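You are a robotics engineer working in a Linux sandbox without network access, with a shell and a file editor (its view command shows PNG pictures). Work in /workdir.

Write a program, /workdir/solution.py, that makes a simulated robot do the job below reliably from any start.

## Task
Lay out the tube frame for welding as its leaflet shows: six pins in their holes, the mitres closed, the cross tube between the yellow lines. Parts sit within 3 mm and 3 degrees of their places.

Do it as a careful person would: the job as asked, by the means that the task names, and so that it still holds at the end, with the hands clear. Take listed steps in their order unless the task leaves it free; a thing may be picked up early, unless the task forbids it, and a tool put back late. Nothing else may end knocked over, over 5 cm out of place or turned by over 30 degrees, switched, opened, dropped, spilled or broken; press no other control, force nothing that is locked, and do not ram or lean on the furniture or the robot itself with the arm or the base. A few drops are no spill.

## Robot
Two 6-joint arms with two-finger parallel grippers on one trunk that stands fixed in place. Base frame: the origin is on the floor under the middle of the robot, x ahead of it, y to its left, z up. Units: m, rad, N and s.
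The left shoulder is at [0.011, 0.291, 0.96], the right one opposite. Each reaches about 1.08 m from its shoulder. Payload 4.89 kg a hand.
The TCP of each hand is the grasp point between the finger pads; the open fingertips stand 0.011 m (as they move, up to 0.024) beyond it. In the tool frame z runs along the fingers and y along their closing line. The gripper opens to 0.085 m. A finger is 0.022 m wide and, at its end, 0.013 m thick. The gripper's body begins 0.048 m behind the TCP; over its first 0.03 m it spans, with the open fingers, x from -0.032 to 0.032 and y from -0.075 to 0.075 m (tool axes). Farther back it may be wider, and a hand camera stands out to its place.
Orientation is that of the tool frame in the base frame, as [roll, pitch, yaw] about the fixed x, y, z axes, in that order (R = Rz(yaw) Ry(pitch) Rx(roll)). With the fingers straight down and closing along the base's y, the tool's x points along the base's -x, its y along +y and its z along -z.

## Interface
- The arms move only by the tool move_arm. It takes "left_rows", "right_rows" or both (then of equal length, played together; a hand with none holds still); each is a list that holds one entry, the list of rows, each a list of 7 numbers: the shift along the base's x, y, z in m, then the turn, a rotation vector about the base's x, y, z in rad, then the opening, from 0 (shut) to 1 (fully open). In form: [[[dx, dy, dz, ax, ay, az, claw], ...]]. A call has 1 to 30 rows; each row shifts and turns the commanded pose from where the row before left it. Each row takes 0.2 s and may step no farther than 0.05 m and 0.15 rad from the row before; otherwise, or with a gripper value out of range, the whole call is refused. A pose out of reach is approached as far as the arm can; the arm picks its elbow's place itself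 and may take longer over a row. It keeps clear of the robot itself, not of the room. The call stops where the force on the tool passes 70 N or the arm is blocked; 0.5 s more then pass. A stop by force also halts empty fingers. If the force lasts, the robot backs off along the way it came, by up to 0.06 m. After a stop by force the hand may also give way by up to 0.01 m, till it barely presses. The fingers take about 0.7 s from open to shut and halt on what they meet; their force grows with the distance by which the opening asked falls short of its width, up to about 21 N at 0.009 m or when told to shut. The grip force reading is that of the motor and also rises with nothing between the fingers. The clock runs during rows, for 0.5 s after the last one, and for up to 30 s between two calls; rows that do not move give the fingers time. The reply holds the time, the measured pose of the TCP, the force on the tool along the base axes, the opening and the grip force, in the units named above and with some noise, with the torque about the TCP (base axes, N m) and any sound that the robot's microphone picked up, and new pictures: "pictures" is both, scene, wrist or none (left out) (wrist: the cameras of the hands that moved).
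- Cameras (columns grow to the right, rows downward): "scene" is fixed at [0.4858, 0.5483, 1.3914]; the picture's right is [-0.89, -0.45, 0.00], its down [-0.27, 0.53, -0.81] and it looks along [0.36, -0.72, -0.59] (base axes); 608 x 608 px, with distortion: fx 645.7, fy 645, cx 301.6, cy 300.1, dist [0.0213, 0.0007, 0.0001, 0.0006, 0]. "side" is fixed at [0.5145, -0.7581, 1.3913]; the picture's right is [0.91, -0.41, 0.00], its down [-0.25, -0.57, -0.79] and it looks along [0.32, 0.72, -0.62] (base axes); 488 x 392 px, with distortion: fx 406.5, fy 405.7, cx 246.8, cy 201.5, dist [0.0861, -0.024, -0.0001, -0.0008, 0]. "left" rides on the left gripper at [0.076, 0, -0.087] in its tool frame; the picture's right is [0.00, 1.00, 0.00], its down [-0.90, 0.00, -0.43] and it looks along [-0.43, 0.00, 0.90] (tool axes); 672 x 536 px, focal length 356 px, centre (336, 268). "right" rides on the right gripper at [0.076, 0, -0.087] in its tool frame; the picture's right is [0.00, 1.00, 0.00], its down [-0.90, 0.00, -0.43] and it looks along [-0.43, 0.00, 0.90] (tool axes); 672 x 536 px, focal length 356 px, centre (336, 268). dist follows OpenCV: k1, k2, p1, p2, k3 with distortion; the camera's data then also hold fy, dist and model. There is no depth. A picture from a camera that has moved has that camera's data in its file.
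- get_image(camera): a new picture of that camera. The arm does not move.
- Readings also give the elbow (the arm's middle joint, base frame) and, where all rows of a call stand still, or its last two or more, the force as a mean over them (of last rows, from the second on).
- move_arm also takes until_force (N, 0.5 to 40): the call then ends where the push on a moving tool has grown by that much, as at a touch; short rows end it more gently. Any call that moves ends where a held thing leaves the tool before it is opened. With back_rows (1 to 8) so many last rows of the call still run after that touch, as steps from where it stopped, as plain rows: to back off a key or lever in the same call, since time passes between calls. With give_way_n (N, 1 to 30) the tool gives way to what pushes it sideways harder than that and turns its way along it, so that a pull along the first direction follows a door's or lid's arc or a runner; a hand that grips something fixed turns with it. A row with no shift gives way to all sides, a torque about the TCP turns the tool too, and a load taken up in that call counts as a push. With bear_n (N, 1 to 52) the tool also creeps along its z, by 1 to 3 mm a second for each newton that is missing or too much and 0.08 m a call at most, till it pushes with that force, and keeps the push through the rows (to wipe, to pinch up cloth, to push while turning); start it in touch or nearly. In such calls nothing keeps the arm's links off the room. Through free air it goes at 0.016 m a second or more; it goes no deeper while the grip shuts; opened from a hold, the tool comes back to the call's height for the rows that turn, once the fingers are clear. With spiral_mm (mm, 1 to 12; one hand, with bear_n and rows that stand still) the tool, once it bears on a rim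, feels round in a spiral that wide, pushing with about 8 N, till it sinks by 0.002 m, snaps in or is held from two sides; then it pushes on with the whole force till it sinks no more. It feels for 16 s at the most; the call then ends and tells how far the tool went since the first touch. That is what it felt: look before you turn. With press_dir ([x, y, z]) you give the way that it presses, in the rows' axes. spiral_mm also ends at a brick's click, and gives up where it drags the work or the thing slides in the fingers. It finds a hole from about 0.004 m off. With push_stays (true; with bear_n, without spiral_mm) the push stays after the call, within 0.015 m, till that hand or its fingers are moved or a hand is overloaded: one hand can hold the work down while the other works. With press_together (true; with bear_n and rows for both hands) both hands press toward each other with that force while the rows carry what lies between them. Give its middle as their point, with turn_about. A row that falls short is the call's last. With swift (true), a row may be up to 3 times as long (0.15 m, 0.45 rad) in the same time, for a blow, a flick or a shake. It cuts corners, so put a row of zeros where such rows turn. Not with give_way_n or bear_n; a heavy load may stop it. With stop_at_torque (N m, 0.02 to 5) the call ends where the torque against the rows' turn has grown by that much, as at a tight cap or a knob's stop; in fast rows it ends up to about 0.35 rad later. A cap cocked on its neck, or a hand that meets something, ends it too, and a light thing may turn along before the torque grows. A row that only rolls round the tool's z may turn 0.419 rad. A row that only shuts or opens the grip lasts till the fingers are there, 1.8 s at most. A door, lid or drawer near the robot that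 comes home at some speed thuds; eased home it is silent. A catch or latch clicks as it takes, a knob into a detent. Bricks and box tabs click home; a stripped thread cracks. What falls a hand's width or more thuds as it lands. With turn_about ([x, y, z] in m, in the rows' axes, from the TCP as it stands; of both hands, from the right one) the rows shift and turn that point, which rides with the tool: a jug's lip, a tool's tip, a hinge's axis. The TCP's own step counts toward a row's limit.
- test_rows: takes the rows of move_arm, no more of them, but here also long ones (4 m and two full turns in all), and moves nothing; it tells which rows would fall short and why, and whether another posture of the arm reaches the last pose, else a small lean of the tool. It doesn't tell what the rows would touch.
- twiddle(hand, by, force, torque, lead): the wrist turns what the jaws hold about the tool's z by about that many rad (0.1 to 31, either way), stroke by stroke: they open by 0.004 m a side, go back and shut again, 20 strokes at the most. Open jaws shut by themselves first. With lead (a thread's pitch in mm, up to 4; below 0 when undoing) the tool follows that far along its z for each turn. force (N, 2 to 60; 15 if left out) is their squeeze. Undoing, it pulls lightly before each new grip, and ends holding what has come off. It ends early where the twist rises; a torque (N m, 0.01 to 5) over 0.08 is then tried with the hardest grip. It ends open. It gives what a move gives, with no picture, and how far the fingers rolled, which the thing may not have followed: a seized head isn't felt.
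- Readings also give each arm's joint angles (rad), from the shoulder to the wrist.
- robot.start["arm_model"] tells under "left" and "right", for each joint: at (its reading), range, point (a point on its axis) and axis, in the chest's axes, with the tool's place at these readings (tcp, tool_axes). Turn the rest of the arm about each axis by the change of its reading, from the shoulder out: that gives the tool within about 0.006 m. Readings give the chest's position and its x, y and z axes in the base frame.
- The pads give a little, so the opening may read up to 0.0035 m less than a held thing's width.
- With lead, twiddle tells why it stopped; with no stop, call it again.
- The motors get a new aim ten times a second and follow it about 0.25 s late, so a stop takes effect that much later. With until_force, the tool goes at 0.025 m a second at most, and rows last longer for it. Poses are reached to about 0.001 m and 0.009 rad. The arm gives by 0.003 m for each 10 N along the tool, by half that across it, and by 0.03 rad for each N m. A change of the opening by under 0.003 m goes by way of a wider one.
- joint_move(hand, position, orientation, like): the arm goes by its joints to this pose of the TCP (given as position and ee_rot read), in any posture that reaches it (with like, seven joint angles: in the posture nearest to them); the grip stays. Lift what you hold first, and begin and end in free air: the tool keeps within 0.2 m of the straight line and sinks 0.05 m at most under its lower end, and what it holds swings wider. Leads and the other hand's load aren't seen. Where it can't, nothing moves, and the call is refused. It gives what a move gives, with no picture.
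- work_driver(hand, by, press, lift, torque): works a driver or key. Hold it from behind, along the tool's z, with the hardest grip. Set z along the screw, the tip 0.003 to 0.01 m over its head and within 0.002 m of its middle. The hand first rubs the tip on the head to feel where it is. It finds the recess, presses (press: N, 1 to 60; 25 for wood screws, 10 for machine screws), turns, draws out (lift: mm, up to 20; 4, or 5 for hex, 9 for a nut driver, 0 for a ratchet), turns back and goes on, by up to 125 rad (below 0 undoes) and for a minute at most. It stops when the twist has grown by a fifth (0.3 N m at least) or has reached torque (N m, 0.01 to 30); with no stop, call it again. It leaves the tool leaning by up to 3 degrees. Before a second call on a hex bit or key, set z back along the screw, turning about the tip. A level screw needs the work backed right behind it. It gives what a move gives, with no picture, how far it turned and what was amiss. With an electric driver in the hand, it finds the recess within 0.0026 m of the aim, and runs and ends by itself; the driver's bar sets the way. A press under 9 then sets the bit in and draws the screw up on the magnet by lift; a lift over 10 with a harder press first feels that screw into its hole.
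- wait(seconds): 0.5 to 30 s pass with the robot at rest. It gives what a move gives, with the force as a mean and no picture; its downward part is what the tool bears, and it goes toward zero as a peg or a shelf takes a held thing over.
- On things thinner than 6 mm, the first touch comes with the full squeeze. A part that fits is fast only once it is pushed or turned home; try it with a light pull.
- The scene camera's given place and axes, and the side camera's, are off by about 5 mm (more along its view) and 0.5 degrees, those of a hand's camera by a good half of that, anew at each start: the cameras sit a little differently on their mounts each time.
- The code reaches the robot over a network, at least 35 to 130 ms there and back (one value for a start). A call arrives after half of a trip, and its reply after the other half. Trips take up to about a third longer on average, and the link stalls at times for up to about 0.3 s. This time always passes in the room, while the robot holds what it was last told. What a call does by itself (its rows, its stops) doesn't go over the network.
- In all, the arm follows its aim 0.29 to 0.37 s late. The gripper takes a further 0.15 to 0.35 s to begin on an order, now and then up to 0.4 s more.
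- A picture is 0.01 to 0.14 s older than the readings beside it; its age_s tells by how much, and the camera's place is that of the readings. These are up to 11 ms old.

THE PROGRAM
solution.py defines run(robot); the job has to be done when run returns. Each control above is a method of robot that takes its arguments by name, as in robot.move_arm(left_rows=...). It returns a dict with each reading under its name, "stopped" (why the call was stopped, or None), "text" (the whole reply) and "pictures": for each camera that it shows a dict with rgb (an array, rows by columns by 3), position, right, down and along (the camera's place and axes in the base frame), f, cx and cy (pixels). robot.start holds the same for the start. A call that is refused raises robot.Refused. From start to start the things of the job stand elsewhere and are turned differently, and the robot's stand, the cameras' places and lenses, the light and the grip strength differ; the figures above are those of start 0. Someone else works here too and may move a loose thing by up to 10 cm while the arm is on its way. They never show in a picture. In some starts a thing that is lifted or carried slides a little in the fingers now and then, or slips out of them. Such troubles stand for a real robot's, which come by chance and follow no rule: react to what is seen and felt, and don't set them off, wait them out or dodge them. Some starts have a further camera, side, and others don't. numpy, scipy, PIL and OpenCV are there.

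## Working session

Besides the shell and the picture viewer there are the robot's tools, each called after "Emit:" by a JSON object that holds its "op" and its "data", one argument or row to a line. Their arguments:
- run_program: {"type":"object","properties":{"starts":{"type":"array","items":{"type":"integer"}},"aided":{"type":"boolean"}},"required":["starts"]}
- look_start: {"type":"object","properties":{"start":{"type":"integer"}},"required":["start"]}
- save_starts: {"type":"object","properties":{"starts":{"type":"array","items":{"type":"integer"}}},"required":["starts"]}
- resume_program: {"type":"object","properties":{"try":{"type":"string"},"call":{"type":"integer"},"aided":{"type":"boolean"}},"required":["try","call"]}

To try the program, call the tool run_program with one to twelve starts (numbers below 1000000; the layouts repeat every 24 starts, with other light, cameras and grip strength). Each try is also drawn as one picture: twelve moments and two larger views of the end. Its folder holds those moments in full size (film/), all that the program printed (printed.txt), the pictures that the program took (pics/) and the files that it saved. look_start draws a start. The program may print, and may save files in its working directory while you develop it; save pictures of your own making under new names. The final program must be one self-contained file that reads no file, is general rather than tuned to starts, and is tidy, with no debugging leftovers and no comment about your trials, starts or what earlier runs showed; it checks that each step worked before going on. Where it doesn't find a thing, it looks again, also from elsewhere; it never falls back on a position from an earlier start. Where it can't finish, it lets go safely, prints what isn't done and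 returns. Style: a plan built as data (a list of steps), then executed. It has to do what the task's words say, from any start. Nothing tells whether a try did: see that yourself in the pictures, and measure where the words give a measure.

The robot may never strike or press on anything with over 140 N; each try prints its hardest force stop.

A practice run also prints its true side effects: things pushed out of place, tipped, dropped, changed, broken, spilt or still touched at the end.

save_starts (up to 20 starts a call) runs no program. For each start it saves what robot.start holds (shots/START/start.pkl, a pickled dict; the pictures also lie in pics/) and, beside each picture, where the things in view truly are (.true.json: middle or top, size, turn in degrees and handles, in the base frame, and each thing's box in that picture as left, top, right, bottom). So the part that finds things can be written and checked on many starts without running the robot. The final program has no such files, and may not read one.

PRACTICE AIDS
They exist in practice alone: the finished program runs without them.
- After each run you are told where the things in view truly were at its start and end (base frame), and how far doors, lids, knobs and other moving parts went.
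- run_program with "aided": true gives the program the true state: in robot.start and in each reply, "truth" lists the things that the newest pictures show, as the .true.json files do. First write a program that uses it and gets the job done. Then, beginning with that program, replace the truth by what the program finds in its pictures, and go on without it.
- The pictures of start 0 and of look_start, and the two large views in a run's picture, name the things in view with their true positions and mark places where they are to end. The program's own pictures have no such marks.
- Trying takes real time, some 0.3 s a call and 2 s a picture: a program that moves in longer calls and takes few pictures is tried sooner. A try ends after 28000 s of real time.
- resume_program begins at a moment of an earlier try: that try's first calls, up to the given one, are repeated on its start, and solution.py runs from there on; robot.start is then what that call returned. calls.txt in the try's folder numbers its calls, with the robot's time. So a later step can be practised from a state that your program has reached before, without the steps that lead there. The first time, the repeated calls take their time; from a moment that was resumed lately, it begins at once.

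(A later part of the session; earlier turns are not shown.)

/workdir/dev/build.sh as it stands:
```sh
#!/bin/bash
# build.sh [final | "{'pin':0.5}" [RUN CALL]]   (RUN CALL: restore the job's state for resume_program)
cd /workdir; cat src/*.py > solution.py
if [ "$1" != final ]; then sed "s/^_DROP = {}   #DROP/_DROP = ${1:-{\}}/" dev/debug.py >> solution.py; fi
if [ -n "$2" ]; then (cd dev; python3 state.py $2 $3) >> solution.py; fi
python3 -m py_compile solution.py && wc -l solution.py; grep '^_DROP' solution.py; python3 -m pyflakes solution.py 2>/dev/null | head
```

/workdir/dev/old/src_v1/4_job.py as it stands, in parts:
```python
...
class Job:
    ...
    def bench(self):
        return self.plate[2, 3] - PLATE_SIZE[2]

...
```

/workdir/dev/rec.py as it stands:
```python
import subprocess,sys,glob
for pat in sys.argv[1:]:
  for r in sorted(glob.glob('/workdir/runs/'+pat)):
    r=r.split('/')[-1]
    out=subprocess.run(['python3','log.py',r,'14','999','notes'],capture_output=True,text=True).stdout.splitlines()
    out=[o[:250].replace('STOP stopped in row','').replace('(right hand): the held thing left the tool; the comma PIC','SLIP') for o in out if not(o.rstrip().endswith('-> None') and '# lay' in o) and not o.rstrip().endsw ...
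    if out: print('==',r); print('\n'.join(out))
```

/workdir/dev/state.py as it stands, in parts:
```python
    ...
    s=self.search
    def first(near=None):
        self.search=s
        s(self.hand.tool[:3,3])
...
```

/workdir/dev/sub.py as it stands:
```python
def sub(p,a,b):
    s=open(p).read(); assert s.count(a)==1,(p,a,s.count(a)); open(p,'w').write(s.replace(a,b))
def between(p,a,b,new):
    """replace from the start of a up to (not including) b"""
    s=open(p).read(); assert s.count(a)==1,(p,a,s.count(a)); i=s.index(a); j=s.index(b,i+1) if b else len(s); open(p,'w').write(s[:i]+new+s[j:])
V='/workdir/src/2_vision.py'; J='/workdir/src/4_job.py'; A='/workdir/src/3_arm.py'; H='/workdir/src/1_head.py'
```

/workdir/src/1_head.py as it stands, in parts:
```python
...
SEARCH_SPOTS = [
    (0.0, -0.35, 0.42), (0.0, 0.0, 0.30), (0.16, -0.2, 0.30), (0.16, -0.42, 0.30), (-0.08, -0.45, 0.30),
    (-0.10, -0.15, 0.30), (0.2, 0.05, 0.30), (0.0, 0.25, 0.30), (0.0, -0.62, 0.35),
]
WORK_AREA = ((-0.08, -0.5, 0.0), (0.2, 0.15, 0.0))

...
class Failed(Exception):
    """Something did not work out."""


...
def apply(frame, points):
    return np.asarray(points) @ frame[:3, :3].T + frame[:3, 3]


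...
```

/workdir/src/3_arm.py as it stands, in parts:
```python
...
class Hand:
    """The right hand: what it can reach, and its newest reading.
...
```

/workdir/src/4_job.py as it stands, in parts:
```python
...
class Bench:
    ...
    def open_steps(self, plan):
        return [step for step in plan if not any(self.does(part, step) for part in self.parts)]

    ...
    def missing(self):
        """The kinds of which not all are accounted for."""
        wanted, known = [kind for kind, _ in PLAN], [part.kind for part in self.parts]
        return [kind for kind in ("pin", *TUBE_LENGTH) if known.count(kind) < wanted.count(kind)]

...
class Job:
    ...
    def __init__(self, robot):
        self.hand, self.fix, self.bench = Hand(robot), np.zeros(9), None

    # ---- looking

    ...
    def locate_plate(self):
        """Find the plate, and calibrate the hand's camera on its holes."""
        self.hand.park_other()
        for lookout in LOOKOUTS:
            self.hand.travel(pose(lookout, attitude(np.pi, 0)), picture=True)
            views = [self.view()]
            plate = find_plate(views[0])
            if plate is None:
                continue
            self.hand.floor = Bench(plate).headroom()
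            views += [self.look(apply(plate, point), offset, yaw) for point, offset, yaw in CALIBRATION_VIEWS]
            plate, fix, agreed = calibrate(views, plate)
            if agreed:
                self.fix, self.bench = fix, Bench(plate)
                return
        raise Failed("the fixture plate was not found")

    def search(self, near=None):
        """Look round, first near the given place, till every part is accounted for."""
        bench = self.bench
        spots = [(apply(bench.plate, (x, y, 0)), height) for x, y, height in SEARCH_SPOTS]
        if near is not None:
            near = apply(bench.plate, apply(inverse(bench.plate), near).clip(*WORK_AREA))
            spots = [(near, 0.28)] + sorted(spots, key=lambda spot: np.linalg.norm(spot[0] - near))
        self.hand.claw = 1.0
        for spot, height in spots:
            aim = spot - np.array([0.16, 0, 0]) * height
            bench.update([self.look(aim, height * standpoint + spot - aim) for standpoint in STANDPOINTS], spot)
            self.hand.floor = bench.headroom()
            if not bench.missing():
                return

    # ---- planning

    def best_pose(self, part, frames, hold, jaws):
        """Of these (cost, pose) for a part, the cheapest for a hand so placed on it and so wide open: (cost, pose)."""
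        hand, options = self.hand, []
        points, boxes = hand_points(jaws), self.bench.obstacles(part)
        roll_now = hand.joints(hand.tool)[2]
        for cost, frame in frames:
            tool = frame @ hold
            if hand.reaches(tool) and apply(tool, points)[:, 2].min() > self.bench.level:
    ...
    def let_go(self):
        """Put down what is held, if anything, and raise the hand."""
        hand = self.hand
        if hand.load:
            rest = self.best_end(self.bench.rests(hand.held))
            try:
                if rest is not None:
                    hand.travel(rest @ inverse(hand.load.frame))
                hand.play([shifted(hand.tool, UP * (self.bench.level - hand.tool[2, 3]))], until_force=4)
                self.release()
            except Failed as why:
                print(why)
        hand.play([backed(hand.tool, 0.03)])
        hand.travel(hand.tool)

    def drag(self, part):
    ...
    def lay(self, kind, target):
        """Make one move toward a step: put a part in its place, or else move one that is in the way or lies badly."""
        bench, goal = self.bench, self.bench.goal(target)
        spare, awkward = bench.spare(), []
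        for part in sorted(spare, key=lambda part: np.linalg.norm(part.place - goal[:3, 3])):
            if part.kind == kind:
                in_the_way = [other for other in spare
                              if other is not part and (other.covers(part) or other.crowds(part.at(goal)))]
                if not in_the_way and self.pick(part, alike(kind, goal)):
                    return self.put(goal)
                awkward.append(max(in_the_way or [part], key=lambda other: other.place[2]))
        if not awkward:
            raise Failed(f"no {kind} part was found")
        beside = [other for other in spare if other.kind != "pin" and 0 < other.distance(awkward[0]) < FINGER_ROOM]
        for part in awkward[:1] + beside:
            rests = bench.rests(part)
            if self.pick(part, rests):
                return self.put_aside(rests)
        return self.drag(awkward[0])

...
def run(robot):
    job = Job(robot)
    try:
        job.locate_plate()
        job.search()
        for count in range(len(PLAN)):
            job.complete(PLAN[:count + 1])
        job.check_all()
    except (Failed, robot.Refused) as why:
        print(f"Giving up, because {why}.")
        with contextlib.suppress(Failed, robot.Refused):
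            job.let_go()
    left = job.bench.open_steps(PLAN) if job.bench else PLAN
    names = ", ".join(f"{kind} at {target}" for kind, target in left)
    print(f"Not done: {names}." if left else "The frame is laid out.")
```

Emit:
{"op": "run_program", "data": {
  "starts": [124,125,126,127,128,129,130,131,132,133,134,135]
}}

```text
start 124: the program ran to its end; ended at 601 s after 266 calls; force stops 0; side effects: none; picture: runs/026_start124/film.png
truly, at the start (base frame, m): locating pin middle [0.938, -0.154, 0.77], turned -85.0 degrees; locating pin middle [0.942, -0.208, 0.77], turned -85.0 degrees; locating pin middle [0.947, -0.262, 0.77], turned -85.0 degrees; locating pin middle [0.951, -0.315, 0.77], turned -85.0 degrees; locating pin middle [0.956, -0.369, 0.77], turned -85.0 degrees; locating pin middle [0.96, -0.423, 0.77], turned -85.0 degrees; long mitred tube middle [0.716, -0.145, 0.75], turned -174.0 degrees; short mitred tube middle [0.715, -0.204, 0.75], turned 172.0 degrees; short mitred tube middle [0.81, -0.358, 0.75], turned 22.0 degrees; long mitred tube middle [0.73, -0.437, 0.75], turned 1.0 degrees; cross tube middle [0.679, -0.268, 0.75], turned 4.0 degrees; new roll middle [0.766, 0.405, 0.758], turned -90.0 degrees
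truly, at the end (base frame, m): locating pin middle [0.686, 0.16, 0.786], turned -55.0 degrees; locating pin middle [0.686, 0.01, 0.786], turned -65.0 degrees; locating pin middle [0.736, -0.04, 0.786], turned -66.0 degrees; locating pin middle [0.836, 0.21, 0.786], turned -56.0 degrees; locating pin middle [0.886, 0.16, 0.786], turned -15.0 degrees; locating pin middle [0.886, 0.01, 0.786], turned -55.0 degrees; long mitred tube middle [0.863, 0.085, 0.792], turned 90.0 degrees; short mitred tube middle [0.786, 0.185, 0.792], turned -180.0 degrees; short mitred tube middle [0.786, -0.015, 0.792], turned 0.0 degrees; long mitred tube middle [0.709, 0.085, 0.792], turned -90.0 degrees; cross tube middle [0.786, 0.085, 0.792], turned -180.0 degrees; leaflet middle [1.121, 0.056, 0.873], turned -92.0 degrees; new roll middle [0.766, 0.405, 0.758], turned -90.0 degrees; roll board middle [0.801, 0.405, 0.75], turned -90.0 degrees; new roll middle [0.846, 0.405, 0.758], turned -90.0 degrees
The frame is laid out.

start 125: the program ran to its end; ended at 585 s after 275 calls; force stops 0; side effects: none; picture: runs/026_start125/film.png
truly, at the start (base frame, m): locating pin middle [0.958, -0.104, 0.77], turned -92.0 degrees; locating pin middle [0.955, -0.158, 0.77], turned -92.0 degrees; locating pin middle [0.953, -0.212, 0.77], turned -92.0 degrees; locating pin middle [0.951, -0.266, 0.77], turned -92.0 degrees; locating pin middle [0.949, -0.32, 0.77], turned -92.0 degrees; locating pin middle [0.946, -0.374, 0.77], turned -92.0 degrees; long mitred tube middle [0.751, -0.151, 0.75], turned -173.0 degrees; short mitred tube middle [0.78, -0.215, 0.75], turned 179.0 degrees; short mitred tube middle [0.799, -0.316, 0.75], turned 4.0 degrees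; long mitred tube middle [0.72, -0.399, 0.75], turned 8.0 degrees; cross tube middle [0.752, -0.272, 0.75], turned -1.0 degrees
truly, at the end (base frame, m): locating pin middle [0.686, 0.16, 0.786], turned -73.0 degrees; locating pin middle [0.686, 0.01, 0.786], turned -73.0 degrees; locating pin middle [0.736, -0.04, 0.786], turned -72.0 degrees; locating pin middle [0.836, 0.21, 0.786], turned -62.0 degrees; locating pin middle [0.886, 0.16, 0.786], turned -73.0 degrees; locating pin middle [0.886, 0.01, 0.786], turned -72.0 degrees; long mitred tube middle [0.863, 0.085, 0.792], turned 90.0 degrees; short mitred tube middle [0.786, 0.185, 0.792], turned 180.0 degrees; short mitred tube middle [0.787, -0.015, 0.792], turned 0.0 degrees; long mitred tube middle [0.709, 0.085, 0.792], turned -90.0 degrees; cross tube middle [0.786, 0.085, 0.792], turned 180.0 degrees; black pin block middle [0.952, -0.239, 0.753], turned -92.0 degrees; new roll middle [0.766, 0.405, 0.758], turned -90.0 degrees; roll board middle [0.801, 0.405, 0.75], turned -90.0 degrees; leaflet middle [1.122, -0.104, 0.873], turned -98.0 degrees; new roll middle [0.846, 0.405, 0.758], turned -90.0 degrees
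The frame is laid out.

start 126: the program ran to its end; ended at 1304 s after 457 calls; force stops 0; side effects: fr pin5 on the floor; picture: runs/026_start126/film.png
truly, at the start (base frame, m): locating pin middle [0.973, -0.079, 0.77], turned -101.0 degrees; locating pin middle [0.962, -0.132, 0.77], turned -101.0 degrees; locating pin middle [0.951, -0.185, 0.77], turned -101.0 degrees; locating pin middle [0.941, -0.238, 0.77], turned -101.0 degrees; locating pin middle [0.93, -0.291, 0.77], turned -101.0 degrees; locating pin middle [0.92, -0.344, 0.77], turned -101.0 degrees; long mitred tube middle [0.757, -0.129, 0.75], turned -174.0 degrees; short mitred tube middle [0.739, -0.192, 0.75], turned 172.0 degrees; short mitred tube middle [0.764, -0.326, 0.75], turned -1.0 degrees; long mitred tube middle [0.72, -0.372, 0.75], turned -2.0 degrees; cross tube middle [0.781, -0.251, 0.75], turned 8.0 degrees
truly, at the end (base frame, m): locating pin middle [0.686, 0.16, 0.786], turned -84.0 degrees; locating pin middle [0.686, 0.01, 0.786], turned -81.0 degrees; locating pin middle [0.736, -0.04, 0.786], turned -92.0 degrees; locating pin middle [0.836, 0.21, 0.786], turned -72.0 degrees; locating pin middle [0.886, 0.16, 0.786], turned -81.0 degrees; locating pin middle [1.137, -0.58, 0.013], turned 63.0 degrees; long mitred tube middle [0.757, -0.129, 0.75], turned -174.0 degrees; short mitred tube middle [0.739, -0.192, 0.75], turned 172.0 degrees; short mitred tube middle [0.764, -0.326, 0.75], turned -1.0 degrees; long mitred tube middle [0.72, -0.372, 0.75], turned -2.0 degrees; cross tube middle [0.781, -0.251, 0.75], turned 8.0 degrees; new roll middle [0.766, 0.405, 0.758], turned -90.0 degrees; roll board middle [0.801, 0.405,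 0.75], turned -90.0 degrees; new roll middle [0.846, 0.405, 0.758], turned -90.0 degrees; rusty roll middle [0.804, 0.584, 0.809], turned -90.0 degrees; keeper bar middle [0.804, 0.62, 0.819], turned -90.0 degrees
Looking again, because the part slipped out of the fingers.
Looking again, because no pin part was found.
Looking again, because no pin part was found.
Looking again, because no pin part was found.
Looking again, because no pin part was found.
Looking again, because no pin part was found.
Looking again, because no pin part was found.
Looking again, because no pin part was found.
Looking again, because no pin part was found.
Looking again, because no pin part was found.
Looking again, because no pin part was found.
Looking again, because no pin part was found.
Giving up, because a step keeps going wrong.
Not done: pin at E5, long at row 5, long at row 1, short at column A, short at column F, cross at yellow lines.

start 127: the program ran to its end; ended at 629 s after 283 calls; force stops 0; side effects: none; picture: runs/026_start127/film.png
truly, at the start (base frame, m): locating pin middle [0.94, -0.175, 0.77], turned -92.0 degrees; locating pin middle [0.938, -0.229, 0.77], turned -92.0 degrees; locating pin middle [0.936, -0.283, 0.77], turned -92.0 degrees; locating pin middle [0.934, -0.337, 0.77], turned -92.0 degrees; locating pin middle [0.931, -0.391, 0.77], turned -92.0 degrees; locating pin middle [0.929, -0.445, 0.77], turned -92.0 degrees; long mitred tube middle [0.748, -0.169, 0.75], turned 168.0 degrees; short mitred tube middle [0.775, -0.242, 0.75], turned 178.0 degrees; short mitred tube middle [0.724, -0.363, 0.75], turned 3.0 degrees; long mitred tube middle [0.773, -0.433, 0.75], turned -6.0 degrees; cross tube middle [0.76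, -0.299, 0.75], turned -13.0 degrees
truly, at the end (base frame, m): locating pin middle [0.686, 0.11, 0.786], turned -72.0 degrees; locating pin middle [0.686, -0.04, 0.786], turned -72.0 degrees; locating pin middle [0.736, -0.09, 0.786], turned -80.0 degrees; locating pin middle [0.836, 0.16, 0.786], turned -33.0 degrees; locating pin middle [0.886, 0.11, 0.786], turned -22.0 degrees; locating pin middle [0.886, -0.04, 0.786], turned -62.0 degrees; long mitred tube middle [0.863, 0.035, 0.792], turned 90.0 degrees; short mitred tube middle [0.786, 0.135, 0.792], turned 180.0 degrees; short mitred tube middle [0.786, -0.064, 0.792], turned 0.0 degrees; long mitred tube middle [0.709, 0.035, 0.792], turned -90.0 degrees; cross tube middle [0.786, 0.035, 0.792], turned 0.0 degrees; black pin block middle [0.933, -0.31, 0.753], turned -92.0 degrees; leaflet middle [1.13, 0.007, 0.873], turned -92.0 degrees; new roll middle [0.766, 0.355, 0.758], turned -90.0 degrees; roll board middle [0.801, 0.355, 0.75], turned -90.0 degrees; new roll middle [0.846, 0.355, 0.758], turned -90.0 degrees
The frame is laid out.

start 128: the program ran to its end; ended at 591 s after 269 calls; force stops 0; side effects: none; picture: runs/026_start128/film.png
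truly, at the start (base frame, m): locating pin middle [0.97, -0.141, 0.77], turned -98.0 degrees; locating pin middle [0.962, -0.194, 0.77], turned -98.0 degrees; locating pin middle [0.954, -0.248, 0.77], turned -98.0 degrees; locating pin middle [0.947, -0.301, 0.77], turned -98.0 degrees; locating pin middle [0.939, -0.355, 0.77], turned -98.0 degrees; locating pin middle [0.932, -0.408, 0.77], turned -98.0 degrees; long mitred tube middle [0.77, -0.167, 0.75], turned -178.0 degrees; short mitred tube middle [0.774, -0.12, 0.75], turned 175.0 degrees; short mitred tube middle [0.786, -0.346, 0.75], turned 168.0 degrees; long mitred tube middle [0.72, -0.427, 0.75], turned 6.0 degrees; cross tube middle [0.786, -0.238, 0.75], turned 20.0 degrees; air valve middle [0.18, -0.69, 1.079], turned to 0.0 degrees (shut 0.0, open 90.0)
truly, at the end (base frame, m): locating pin middle [0.686, 0.16, 0.786], turned -78.0 degrees; locating pin middle [0.686, 0.01, 0.786], turned -77.0 degrees; locating pin middle [0.736, -0.04, 0.786], turned -78.0 degrees; locating pin middle [0.836, 0.21, 0.786], turned -68.0 degrees; locating pin middle [0.886, 0.16, 0.786], turned -68.0 degrees; locating pin middle [0.886, 0.01, 0.786], turned -68.0 degrees; long mitred tube middle [0.863, 0.085, 0.792], turned 90.0 degrees; short mitred tube middle [0.786, 0.185, 0.792], turned -180.0 degrees; short mitred tube middle [0.786, -0.015, 0.792], turned 0.0 degrees; long mitred tube middle [0.709, 0.085, 0.792], turned -90.0 degrees; cross tube middle [0.786, 0.085, 0.792], turned 180.0 degrees; new roll middle [0.766, 0.405, 0.758], turned -90.0 degrees; roll board middle [0.801, 0.405, 0.75], turned -90.0 degrees; new roll middle [0.846, 0.405, 0.758], turned -90.0 degrees; black pin block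 middle [0.951, -0.275, 0.753], turned -98.0 degrees
truly, parts that move: air valve turns from 0 (shut) to 90 (open) degrees: 0 at the start, 0 to 0 on the way, 0 at the end
The frame is laid out.

start 129: the program ran to its end; ended at 703 s after 311 calls; force stops 0; side effects: none; picture: runs/026_start129/film.png
truly, at the start (base frame, m): locating pin middle [0.96, -0.117, 0.77], turned -102.0 degrees; locating pin middle [0.949, -0.17, 0.77], turned -102.0 degrees; locating pin middle [0.938, -0.223, 0.77], turned -102.0 degrees; locating pin middle [0.927, -0.275, 0.77], turned -102.0 degrees; locating pin middle [0.917, -0.328, 0.77], turned -102.0 degrees; locating pin middle [0.906, -0.381, 0.77], turned -102.0 degrees; long mitred tube middle [0.72, -0.101, 0.75], turned -178.0 degrees; short mitred tube middle [0.711, -0.194, 0.75], turned 160.0 degrees; short mitred tube middle [0.774, -0.325, 0.75], turned -12.0 degrees; long mitred tube middle [0.735, -0.399, 0.75], turned -10.0 degrees; cross tube middle [0.768, -0.26, 0.75], turned -2.0 degrees
truly, at the end (base frame, m): locating pin middle [0.686, 0.16, 0.786], turned -81.0 degrees; locating pin middle [0.686, 0.01, 0.786], turned -92.0 degrees; locating pin middle [0.736, -0.04, 0.786], turned -86.0 degrees; locating pin middle [0.836, 0.21, 0.786], turned -72.0 degrees; locating pin middle [0.886, 0.16, 0.786], turned -71.0 degrees; locating pin middle [0.886, 0.01, 0.786], turned -71.0 degrees; long mitred tube middle [0.863, 0.085, 0.792], turned 90.0 degrees; short mitred tube middle [0.786, 0.185, 0.792], turned 180.0 degrees; short mitred tube middle [0.786, -0.015, 0.792], turned 0.0 degrees; long mitred tube middle [0.709, 0.085, 0.792], turned -90.0 degrees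; cross tube middle [0.786, 0.085, 0.792], turned -180.0 degrees; black pin block middle [0.933, -0.249, 0.753], turned -102.0 degrees; new roll middle [0.766, 0.405, 0.758], turned -90.0 degrees; roll board middle [0.801, 0.405, 0.75], turned -90.0 degrees; leaflet middle [1.145, 0.02, 0.873], turned -92.0 degrees; new roll middle [0.846, 0.405, 0.758], turned -90.0 degrees
Looking again, because the part slipped out of the fingers.
Looking again, because the part slipped out of the fingers.
The frame is laid out.

start 130: the program ran to its end; ended at 647 s after 290 calls; force stops 0; side effects: none; picture: runs/026_start130/film.png
truly, at the start (base frame, m): locating pin middle [0.939, -0.156, 0.77], turned -87.0 degrees; locating pin middle [0.941, -0.21, 0.77], turned -87.0 degrees; locating pin middle [0.944, -0.264, 0.77], turned -87.0 degrees; locating pin middle [0.946, -0.318, 0.77], turned -87.0 degrees; locating pin middle [0.949, -0.372, 0.77], turned -87.0 degrees; locating pin middle [0.951, -0.426, 0.77], turned -87.0 degrees; long mitred tube middle [0.74, -0.171, 0.75], turned -178.0 degrees; short mitred tube middle [0.753, -0.223, 0.75], turned -179.0 degrees; short mitred tube middle [0.732, -0.336, 0.75], turned -1.0 degrees; long mitred tube middle [0.767, -0.4, 0.75], turned 10.0 degrees; cross tube middle [0.794, -0.289, 0.75], turned 9.0 degrees; air valve middle [0.18, -0.69, 1.079], turned to 0.0 degrees (shut 0.0, open 90.0)
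truly, at the end (base frame, m): locating pin middle [0.686, 0.16, 0.786], turned -67.0 degrees; locating pin middle [0.686, 0.01, 0.786], turned -67.0 degrees; locating pin middle [0.736, -0.04, 0.786], turned -68.0 degrees; locating pin middle [0.836, 0.21, 0.786], turned -58.0 degrees; locating pin middle [0.886, 0.16, 0.786], turned -21.0 degrees; locating pin middle [0.886, 0.01, 0.786], turned -57.0 degrees; long mitred tube middle [0.863, 0.085, 0.792], turned 90.0 degrees; short mitred tube middle [0.786, 0.186, 0.792], turned 180.0 degrees; short mitred tube middle [0.787, -0.015, 0.792], turned 0.0 degrees; long mitred tube middle [0.709, 0.085, 0.792], turned -90.0 degrees; cross tube middle [0.786, 0.085, 0.792], turned 180.0 degrees; leaflet middle [1.11, -0.011, 0.873], turned -96.0 degrees; new roll middle [0.766, 0.405, 0.758], turned -90.0 degrees; roll board middle [0.801, 0.405, 0.75], turned -90.0 degrees; new roll middle [0.846, 0.405, 0.758], turned -90.0 degrees; black pin block middle [0.945, -0.291, 0.753], turned -87.0 degrees
truly, parts that move: air valve turns from 0 (shut) to 90 (open) degrees: 0 at the start, 0 to 0 on the way, 0 at the end
Looking again, because the part slipped out of the fingers.
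The frame is laid out.

start 131: the program ran to its end; ended at 591 s after 266 calls; force stops 0; side effects: none; picture: runs/026_start131/film.png
truly, at the start (base frame, m): locating pin middle [0.934, -0.205, 0.77], turned -96.0 degrees; locating pin middle [0.928, -0.258, 0.77], turned -96.0 degrees; locating pin middle [0.922, -0.312, 0.77], turned -96.0 degrees; locating pin middle [0.916, -0.366, 0.77], turned -96.0 degrees; locating pin middle [0.911, -0.42, 0.77], turned -96.0 degrees; locating pin middle [0.905, -0.473, 0.77], turned -96.0 degrees; long mitred tube middle [0.748, -0.189, 0.75], turned 173.0 degrees; short mitred tube middle [0.752, -0.263, 0.75], turned -167.0 degrees; short mitred tube middle [0.716, -0.378, 0.75], turned -3.0 degrees; long mitred tube middle [0.733, -0.453, 0.75], turned 12.0 degrees; cross tube middle [0.759, -0.319, 0.75], turned 1.0 degrees
truly, at the end (base frame, m): locating pin middle [0.686, 0.11, 0.786], turned -66.0 degrees; locating pin middle [0.686, -0.04, 0.786], turned -75.0 degrees; locating pin middle [0.736, -0.09, 0.786], turned -86.0 degrees; locating pin middle [0.836, 0.16, 0.786], turned -36.0 degrees; locating pin middle [0.886, 0.11, 0.786], turned -26.0 degrees; locating pin middle [0.886, -0.04, 0.786], turned -66.0 degrees; long mitred tube middle [0.863, 0.034, 0.792], turned 90.0 degrees; short mitred tube middle [0.786, 0.135, 0.792], turned -180.0 degrees; short mitred tube middle [0.786, -0.065, 0.792], turned 0.0 degrees; long mitred tube middle [0.709, 0.034, 0.792], turned -90.0 degrees; cross tube middle [0.786, 0.035, 0.792], turned 0.0 degrees; new roll middle [0.766, 0.355, 0.758], turned -90.0 degrees; roll board middle [0.801, 0.355, 0.75], turned -90.0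 degrees; black pin block middle [0.919, -0.339, 0.753], turned -96.0 degrees; leaflet middle [1.131, -0.129, 0.873], turned -96.0 degrees; new roll middle [0.846, 0.355, 0.758], turned -90.0 degrees
The frame is laid out.

start 132: the program ran to its end; ended at 823 s after 350 calls; force stops 0; side effects: none; picture: runs/026_start132/film.png
truly, at the start (base frame, m): locating pin middle [0.971, -0.104, 0.77], turned -101.0 degrees; locating pin middle [0.961, -0.157, 0.77], turned -101.0 degrees; locating pin middle [0.95, -0.21, 0.77], turned -101.0 degrees; locating pin middle [0.94, -0.263, 0.77], turned -101.0 degrees; locating pin middle [0.93, -0.316, 0.77], turned -101.0 degrees; locating pin middle [0.919, -0.369, 0.77], turned -101.0 degrees; long mitred tube middle [0.723, -0.256, 0.75], turned 173.0 degrees; short mitred tube middle [0.747, -0.325, 0.75], turned -173.0 degrees; short mitred tube middle [0.786, -0.44, 0.75], turned 1.0 degrees; long mitred tube middle [0.792, -0.51, 0.75], turned -14.0 degrees; cross tube middle [0.716, -0.392, 0.75], turned 5.0 degrees; new roll middle [0.766, 0.305, 0.758], turned -90.0 degrees; roll board middle [0.801, 0.305, 0.75], turned -90.0 degrees
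truly, at the end (base frame, m): locating pin middle [0.886, 0.06, 0.786], turned -91.0 degrees; locating pin middle [0.686, 0.06, 0.786], turned -81.0 degrees; locating pin middle [0.686, -0.09, 0.786], turned -90.0 degrees; locating pin middle [0.736, -0.14, 0.786], turned -91.0 degrees; locating pin middle [0.886, -0.09, 0.786], turned 62.0 degrees; locating pin middle [0.836, 0.11, 0.786], turned -71.0 degrees; long mitred tube middle [0.863, -0.015, 0.792], turned 90.0 degrees; short mitred tube middle [0.786, 0.085, 0.792], turned -180.0 degrees; short mitred tube middle [0.786, -0.115, 0.792], turned 0.0 degrees; long mitred tube middle [0.709, -0.016, 0.792], turned -90.0 degrees; cross tube middle [0.786, -0.015, 0.792], turned 0.0 degrees; black pin block middle [0.945, -0.237, 0.753], turned -101.0 degrees; leaflet middle [1.127, -0.075, 0.873], turned -93.0 degrees; new roll middle [0.766, 0.305, 0.758], turned -90.0 degrees; roll board middle [0.801, 0.305, 0.75], turned -90.0 degrees; new roll middle [0.846, 0.305, 0.758], turned -90.0 degrees
Looking again, because the part slipped out of the fingers.
Looking again, because the fingers met something on their way down.
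Looking again, because the part slipped out of the fingers.
Looking again, because the part slipped out of the fingers.
The frame is laid out.

start 133: the program ran to its end; ended at 605 s after 266 calls; force stops 0; side effects: none; picture: runs/026_start133/film.png
truly, at the start (base frame, m): locating pin middle [0.936, -0.125, 0.77], turned -89.0 degrees; locating pin middle [0.938, -0.179, 0.77], turned -89.0 degrees; locating pin middle [0.939, -0.233, 0.77], turned -89.0 degrees; locating pin middle [0.941, -0.287, 0.77], turned -89.0 degrees; locating pin middle [0.942, -0.341, 0.77], turned -89.0 degrees; locating pin middle [0.943, -0.395, 0.77], turned -89.0 degrees; long mitred tube middle [0.746, -0.125, 0.75], turned -170.0 degrees; short mitred tube middle [0.772, -0.197, 0.75], turned -176.0 degrees; short mitred tube middle [0.751, -0.323, 0.75], turned -9.0 degrees; long mitred tube middle [0.778, -0.386, 0.75], turned -5.0 degrees; cross tube middle [0.735, -0.266, 0.75], turned -5.0 degrees
truly, at the end (base frame, m): locating pin middle [0.686, 0.16, 0.786], turned -69.0 degrees; locating pin middle [0.686, 0.01, 0.786], turned -69.0 degrees; locating pin middle [0.736, -0.04, 0.786], turned -69.0 degrees; locating pin middle [0.836, 0.21, 0.786], turned -59.0 degrees; locating pin middle [0.886, 0.16, 0.786], turned -18.0 degrees; locating pin middle [0.886, 0.01, 0.786], turned -58.0 degrees; long mitred tube middle [0.863, 0.085, 0.792], turned 90.0 degrees; short mitred tube middle [0.786, 0.185, 0.792], turned 180.0 degrees; short mitred tube middle [0.786, -0.015, 0.792], turned 0.0 degrees; long mitred tube middle [0.709, 0.085, 0.792], turned -90.0 degrees; cross tube middle [0.785, 0.084, 0.792], turned 180.0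 degrees; leaflet middle [1.087, -0.138, 0.873], turned -88.0 degrees; black pin block middle [0.94, -0.26, 0.753], turned -89.0 degrees; new roll middle [0.766, 0.405, 0.758], turned -90.0 degrees; roll board middle [0.801, 0.405, 0.75], turned -90.0 degrees; new roll middle [0.846, 0.405, 0.758], turned -90.0 degrees
The frame is laid out.

start 134: the program ran to its end; ended at 620 s after 272 calls; force stops 0; side effects: none; picture: runs/026_start134/film.png
truly, at the start (base frame, m): locating pin middle [0.954, -0.113, 0.77], turned -97.0 degrees; locating pin middle [0.948, -0.166, 0.77], turned -97.0 degrees; locating pin middle [0.942, -0.22, 0.77], turned -97.0 degrees; locating pin middle [0.935, -0.274, 0.77], turned -97.0 degrees; locating pin middle [0.929, -0.327, 0.77], turned -97.0 degrees; locating pin middle [0.923, -0.381, 0.77], turned -97.0 degrees; long mitred tube middle [0.727, -0.138, 0.75], turned 7.0 degrees; short mitred tube middle [0.691, -0.214, 0.75], turned -174.0 degrees; short mitred tube middle [0.708, -0.326, 0.75], turned 9.0 degrees; long mitred tube middle [0.733, -0.428, 0.75], turned 5.0 degrees; cross tube middle [0.785, -0.265, 0.75], turned 6.0 degrees; new roll middle [0.766, 0.405, 0.758], turned -90.0 degrees
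truly, at the end (base frame, m): locating pin middle [0.686, 0.16, 0.786], turned -77.0 degrees; locating pin middle [0.686, 0.01, 0.786], turned -77.0 degrees; locating pin middle [0.736, -0.04, 0.786], turned -76.0 degrees; locating pin middle [0.836, 0.21, 0.786], turned -66.0 degrees; locating pin middle [0.886, 0.16, 0.786], turned -28.0 degrees; locating pin middle [0.886, 0.01, 0.786], turned -68.0 degrees; long mitred tube middle [0.863, 0.085, 0.792], turned 90.0 degrees; short mitred tube middle [0.786, 0.185, 0.792], turned 180.0 degrees; short mitred tube middle [0.786, -0.014, 0.792], turned 0.0 degrees; long mitred tube middle [0.71, 0.085, 0.792], turned -90.0 degrees; cross tube middle [0.785, 0.085, 0.792], turned -180.0 degrees; black pin block middle [0.938, -0.247, 0.753], turned -97.0 degrees; new roll middle [0.766, 0.405, 0.758], turned -90.0 degrees; roll board middle [0.801, 0.405, 0.75], turned -90.0 degrees; new roll middle [0.846, 0.405, 0.758], turned -90.0 degrees
The frame is laid out.

start 135: the program ran to its end; ended at 573 s after 268 calls; force stops 0; side effects: none; picture: runs/026_start135/film.png
truly, at the start (base frame, m): locating pin middle [0.974, -0.13, 0.77], turned -100.0 degrees; locating pin middle [0.965, -0.184, 0.77], turned -100.0 degrees; locating pin middle [0.955, -0.237, 0.77], turned -100.0 degrees; locating pin middle [0.946, -0.29, 0.77], turned -100.0 degrees; locating pin middle [0.937, -0.343, 0.77], turned -100.0 degrees; locating pin middle [0.928, -0.396, 0.77], turned -100.0 degrees; long mitred tube middle [0.724, -0.12, 0.75], turned -174.0 degrees; short mitred tube middle [0.762, -0.208, 0.75], turned -14.0 degrees; short mitred tube middle [0.715, -0.333, 0.75], turned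 -1.0 degrees; long mitred tube middle [0.747, -0.388, 0.75], turned -2.0 degrees; cross tube middle [0.808, -0.285, 0.75], turned 4.0 degrees
truly, at the end (base frame, m): locating pin middle [0.686, 0.16, 0.786], turned -79.0 degrees; locating pin middle [0.686, 0.01, 0.786], turned -79.0 degrees; locating pin middle [0.736, -0.04, 0.786], turned -80.0 degrees; locating pin middle [0.836, 0.21, 0.786], turned -70.0 degrees; locating pin middle [0.886, 0.16, 0.786], turned -22.0 degrees; locating pin middle [0.886, 0.01, 0.786], turned -69.0 degrees; long mitred tube middle [0.863, 0.085, 0.792], turned 90.0 degrees; short mitred tube middle [0.786, 0.185, 0.792], turned -180.0 degrees; short mitred tube middle [0.786, -0.015, 0.792], turned 0.0 degrees; long mitred tube middle [0.709, 0.085, 0.792], turned -90.0 degrees; cross tube middle [0.786, 0.085, 0.792], turned 180.0 degrees; new roll middle [0.766, 0.405, 0.758], turned -90.0 degrees; black pin block middle [0.951, -0.263, 0.753], turned -100.0 degrees; leaflet middle [1.14, 0.074, 0.873], turned -97.0 degrees; roll board middle [0.801, 0.405, 0.75], turned -90.0 degrees; new roll middle [0.846, 0.405, 0.758], turned -90.0 degrees
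The frame is laid out.
```

```bash
cd /workdir/dev; python3 log.py 026_start126 96 122 | cut -c1-200; python3 rec.py 026_start129 026_start130 026_start132 | cut -c1-220
```

```text
96 246s pick/travel [920.8 -342.5 879.1] y160 l35 F[0.1 -0.4 -0.2] o38.1 PIC
96   # refit  -> pin[919.4 -344.5 796.3]h0.0/t0.0(1.00) 
97 250s lay/pick [917.9 -344.4 834.0] y160 l35 F[-0.0 0.2 -0.2] o37.6 PIC
97   # refit  -> pin[919.0 -344.5 796.3]h0.0/t0.0(1.00) 
98 252s lay/pick [918.1 -344.3 803.4] y160 l35 F[0.1 0.0 -0.1] o37.6
99 253s pick/steer [918.7 -344.1 795.9] y160 l35 F[-0.2 0.1 -0.2] o37.6
100 256s pick/set_jaws [918.7 -344.1 796.1] y160 l35 F[0.0 0.3 0.3] o25.5 PIC
101 257s pick/steer [918.9 -344.0 807.8] y160 l35 F[-0.3 0.1 -1.2] o25.5
102 259s pick/steer [919.4 -344.4 821.3] y160 l35 F[-0.1 -0.1 -1.3] o25.5
102   # pick  -> pin[0.5 0.0 0.1]h0.0/t145.2(1.00) 
103 261s carry/travel [913.8 -288.0 877.3] y163 l35 F[0.0 -1.5 -0.4] o0.0 STOP stopped in row 8 (right hand): the held thing left the tool; the comma PIC
103   # lay pin E5 -> Failed('the part slipped out of the fingers') 
104 262s complete/let_go [913.7 -291.4 910.1] y163 l35 F[0.1 -0.0 -0.2] o0.0
105 264s let_go/travel [913.7 -291.4 909.9] y163 l35 F[-0.0 -0.2 -0.1] o0.0
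106 265s look/travel [850.2 -209.2 959.4] y164 l19 F[-0.9 -0.2 0.1] o85.3 PIC
107 268s look/travel [776.2 -276.1 949.0] y160 l38 F[-1.0 0.3 0.2] o85.3 PIC
108 270s look/travel [851.1 -336.4 968.5] y155 l8 F[0.2 0.0 -0.2] o85.3 PIC
108   # update 1s n=10 gone:  new: 
109 273s look/travel [881.5 -254.4 980.5] y164 l19 F[-0.1 -0.5 0.3] o85.3 PIC
110 275s look/travel [795.1 -320.3 966.8] y160 l38 F[-0.9 -0.1 0.4] o85.3 PIC
111 277s look/travel [886.6 -391.3 988.6] y156 l8 F[0.1 0.2 0.1] o85.3 PIC
111   # update 1s n=10 gone:  new: 
112 281s look/travel [715.1 -139.0 1103.2] y164 l19 F[-0.4 0.4 0.2] o85.3 PIC
113 283s look/travel [572.7 -255.6 1086.0] y160 l38 F[-0.6 -0.2 0.2] o85.3 PIC
114 285s look/travel [719.3 -364.5 1108.1] y155 l8 F[0.5 -0.2 0.1] o85.3 PIC
114   # update 3s n=10 gone:  new: 
115 291s look/travel [869.5 -35.8 976.8] y163 l23 F[0.2 0.1 0.1] o85.3 PIC
116 293s look/travel [796.8 -100.6 968.4] y160 l39 F[-0.5 -0.1 0.2] o85.3 PIC
117 295s look/travel [884.1 -171.8 989.3] y155 l7 F[-0.2 0.2 -0.3] o85.3 PIC
117   # update 3s n=10 gone:  new: 
118 300s look/travel [641.0 -283.0 982.9] y164 l20 F[-0.8 -0.7 0.1] o85.3 PIC
119 302s look/travel [553.8 -351.1 968.3] y160 l38 F[-0.6 0.1 -0.1] o85.3 PIC
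120 304s look/travel [646.2 -419.5 985.1] y155 l8 F[0.3 -0.2 -0.2] o85.3 PIC
120   # update 2s n=10 gone: long[757.1 -129.2 750.3]h-173.4/t0.0(0.80) new: long[755.5 -129.6 750.3]h-173.4/t0.0(0.66)
121 307s look/travel [723.9 -429.0 1030.3] y151 l23 F[-0.1 -0.8 0.4] o85.3 PIC
122 309s look/travel [614.0 -513.8 1018.2] y148 l36 F[-0.9 -0.1 0.3] o85.3 PIC
== 026_start129
36 114s complete/let_go [948.4 -169.7 822.2] y170 l35 F[1.2 -0.3 -1.1] o0.0  1 (right hand): the held thing left the tool; the comma
41   # update 3s n=11 gone:  new: pin[948.7 -169.5 795.8]h0.0/t0.0(1.00)
224 510s complete/let_go [773.4 -324.3 793.0] y168 l5 F[0.6 -1.3 0.0] o0.2  2 (right hand): the held thing left the tool; the comma
229   # update 1s n=11 gone:  new: short[778.4 -306.3 749.8]h-10.0/t90.0(0.82)
247   # update 13s n=11 gone:  new: short[685.1 84.5 821.8]h-90.2/t0.0(0.79)
== 026_start130
252 572s carry/travel [789.0 -117.7 877.3] y88 l1 F[-0.4 -1.1 -0.8] o0.0  17 (right hand): the held thing left the tool; the comm PIC
257   # update 2s n=11 gone:  new: cross[790.2 -177.5 750.2]h-120.0/t0.0(0.86)
== 026_start132
74 204s carry/travel [919.3 -267.1 878.6] y252 l34 F[-0.4 0.3 0.2] o0.0  7 SLIP
80   # update 5s n=11 gone: pin[977.1 -99.9 759.4]h39.6/t157.2(0.80) new: pin[976.3 -94.9 759.4]h60.4/t157.2(0.82) pin[831.8 -336.6 753.0]h-106.7/t90.0(0.88)
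99   # lay pin B5 -> Failed('the fingers met something on their way down') 
104   # update 2s n=11 gone:  new: pin[970.0 -103.6 796.0]h0.0/t0.0(1.00)
138   # update 6s n=11 gone:  new: pin[746.7 -25.6 795.0]h178.3/t90.0(0.87)
145 404s pick/steer [750.4 -26.6 835.9] y359 l-35 F[-0.2 -0.3 -0.1] o0.0  3 (right hand): the held thing left the tool; the comma
150   # update 5s n=11 gone:  new: pin[741.3 -23.4 795.0]h171.8/t90.0(0.80)
242 601s carry/travel [751.2 -268.6 878.7] y236 l3 F[0.0 -0.5 0.4] o0.1  12 (right hand): the held thing left the tool; the comm
248   # update 3s n=11 gone:  new: short[749.3 -303.3 750.0]h-153.2/t0.0(0.82)
```

View /workdir/runs/026_start126/film.png

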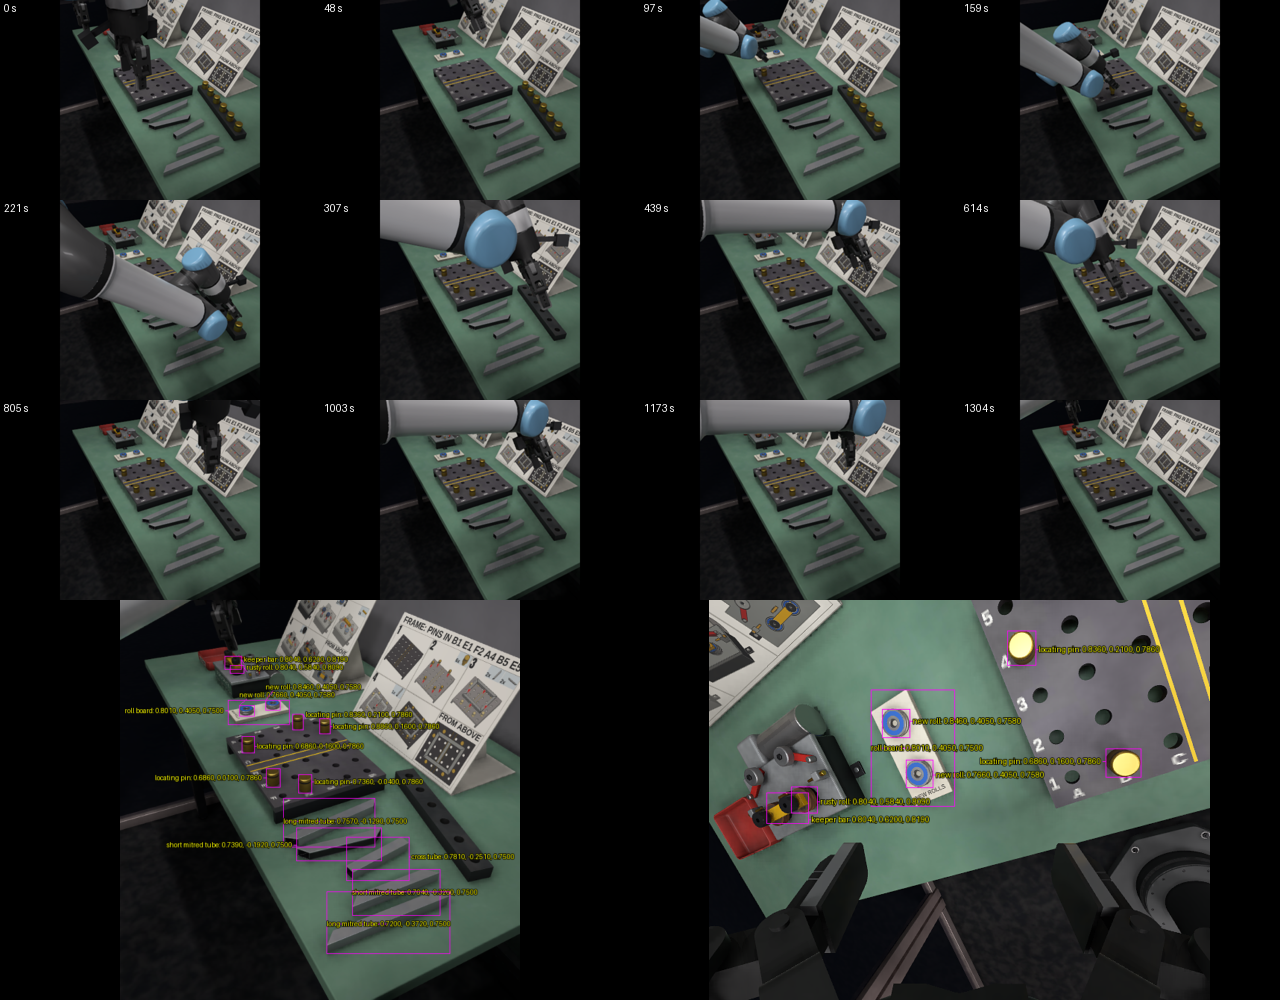

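```bash
cd /workdir/dev; cat > e.py <<'EOF'
from sub import *
sub(H,'''WORK_AREA = ''','''SEARCH_HEIGHTS = (1.0, 1.25, 0.9, 1.1)  # a factor for each search in a row that leaves a part unfound
WORK_AREA = ''')
sub(J,'''        self.hand, self.fix, self.bench = Hand(robot), np.zeros(9), None
''','''        self.hand, self.fix, self.bench = Hand(robot), np.zeros(9), None
        self.vain_searches = 0
''')
sub(J,'''        for spot, height in spots:
''','''        for spot, height in spots:
            height *= SEARCH_HEIGHTS[self.vain_searches % len(SEARCH_HEIGHTS)]
''')
sub(J,'''            if not bench.missing():
                return
''','''            if not bench.missing():
                self.vain_searches = 0
                return
        self.vain_searches += 1
''')
sub(J,'''            except Failed as why:
                print(f"Looking again, because {why}.")
''','''            except Failed as why:
                if self.vain_searches >= len(SEARCH_HEIGHTS) and self.bench.open_steps(plan)[0][0] in self.bench.missing():
                    raise
                print(f"Looking again, because {why}.")
''')
EOF
grep -n "def complete" -A 18 ../src/4_job.py
```

```text
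575:    def complete(self, plan):
576-        """Work at the first open step of the plan till none is left. After a mishap, look round first."""
577-        mishap = None
578-        for _ in range(12):
579-            try:
580-                if mishap is not None:
581-                    self.let_go()
582-                    self.search(mishap)
583-                steps, mishap = self.bench.open_steps(plan), None
584-                if not steps:
585-                    return
586-                self.lay(*steps[0])
587-            except Failed as why:
588-                print(f"Looking again, because {why}.")
589-                mishap = self.hand.tool[:3, 3]
590-        raise Failed("a step keeps going wrong")
591-
592-    def check_all(self):
593-        """Look the whole layout over, and mend what is out of place."""
```

```bash
cd /workdir/dev; cat > e.py <<'EOF'
from sub import *
sub(H,'''    """Something did not work out."""
''','''    """Something did not work out, and may be tried again."""


class Lost(Exception):
    """Something is nowhere to be seen."""
''')
sub(J,'raise Failed("the fixture plate was not found")','raise Lost("the fixture plate was not found")')
sub(J,'''    def search(self, near=None):
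        """Look round, first near the given place, till every part is accounted for."""
        bench = self.bench
        spots = [(apply(bench.plate, (x, y, 0)), height) for x, y, height in SEARCH_SPOTS]
''','''    def search(self, near=None, stretch=1.0):
        """Look round, first near the given place, till every part is accounted for."""
        bench = self.bench
        spots = [(apply(bench.plate, (x, y, 0)), stretch * height) for x, y, height in SEARCH_SPOTS]
''')
sub(J,'''    # ---- planning
''','''    def search_harder(self, kind):
        """Look everywhere again, from other heights, till a further part turns up."""
        known = len(self.bench.parts)
        for stretch in (1.25, 0.9, 1.1):
            print(f"Looking from elsewhere for a {kind} part.")
            self.search(stretch=stretch)
            if len(self.bench.parts) > known:
                return
        raise Lost(f"no further {kind} part was found")

    # ---- planning
''')
sub(J,'''            raise Failed(f"no {kind} part was found")
''','''            return self.search_harder(kind)
''')
sub(J,'    except (Failed, robot.Refused) as why:','    except (Failed, Lost, robot.Refused) as why:')
sub('state.py','def first(near=None):','def first(near=None,stretch=1):')
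EOF
python3 e.py; awk 'length>120{print FILENAME": "FNR}' ../src/*.py; ./build.sh "{}" 026_start126 105
```

```text
1562 solution.py
_DROP = {}
```

Emit:
{"op": "resume_program", "data": {
  "try": "026_start126",
  "call": 105
}}

```text
start 126: the program ran to its end; ended at 720 s after 215 calls; force stops 0; side effects: none; picture: runs/027_start126/film.png
truly, at the start (base frame, m): locating pin middle [0.973, -0.079, 0.77], turned -101.0 degrees; locating pin middle [0.962, -0.132, 0.77], turned -101.0 degrees; locating pin middle [0.951, -0.185, 0.77], turned -101.0 degrees; locating pin middle [0.941, -0.238, 0.77], turned -101.0 degrees; locating pin middle [0.93, -0.291, 0.77], turned -101.0 degrees; locating pin middle [0.92, -0.344, 0.77], turned -101.0 degrees; long mitred tube middle [0.757, -0.129, 0.75], turned -174.0 degrees; short mitred tube middle [0.739, -0.192, 0.75], turned 172.0 degrees; short mitred tube middle [0.764, -0.326, 0.75], turned -1.0 degrees; long mitred tube middle [0.72, -0.372, 0.75], turned -2.0 degrees; cross tube middle [0.781, -0.251, 0.75], turned 8.0 degrees
truly, at the end (base frame, m): locating pin middle [0.686, 0.16, 0.786], turned -83.0 degrees; locating pin middle [0.686, 0.01, 0.786], turned -81.0 degrees; locating pin middle [0.736, -0.04, 0.786], turned -92.0 degrees; locating pin middle [0.836, 0.21, 0.786], turned -71.0 degrees; locating pin middle [0.886, 0.16, 0.786], turned -82.0 degrees; locating pin middle [0.886, 0.01, 0.786], turned -59.0 degrees; long mitred tube middle [0.863, 0.085, 0.792], turned 90.0 degrees; short mitred tube middle [0.786, 0.185, 0.792], turned -180.0 degrees; short mitred tube middle [0.786, -0.014, 0.792], turned 0.0 degrees; long mitred tube middle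 [0.709, 0.085, 0.792], turned -90.0 degrees; cross tube middle [0.785, 0.085, 0.792], turned 180.0 degrees; black pin block middle [0.946, -0.212, 0.753], turned -101.0 degrees; leaflet middle [1.122, 0.056, 0.873], turned -89.0 degrees; new roll middle [0.766, 0.405, 0.758], turned -90.0 degrees; roll board middle [0.801, 0.405, 0.75], turned -90.0 degrees; new roll middle [0.846, 0.405, 0.758], turned -90.0 degrees
Looking again, because the part slipped out of the fingers.
Looking again, because the part slipped out of the fingers.
The frame is laid out.
```

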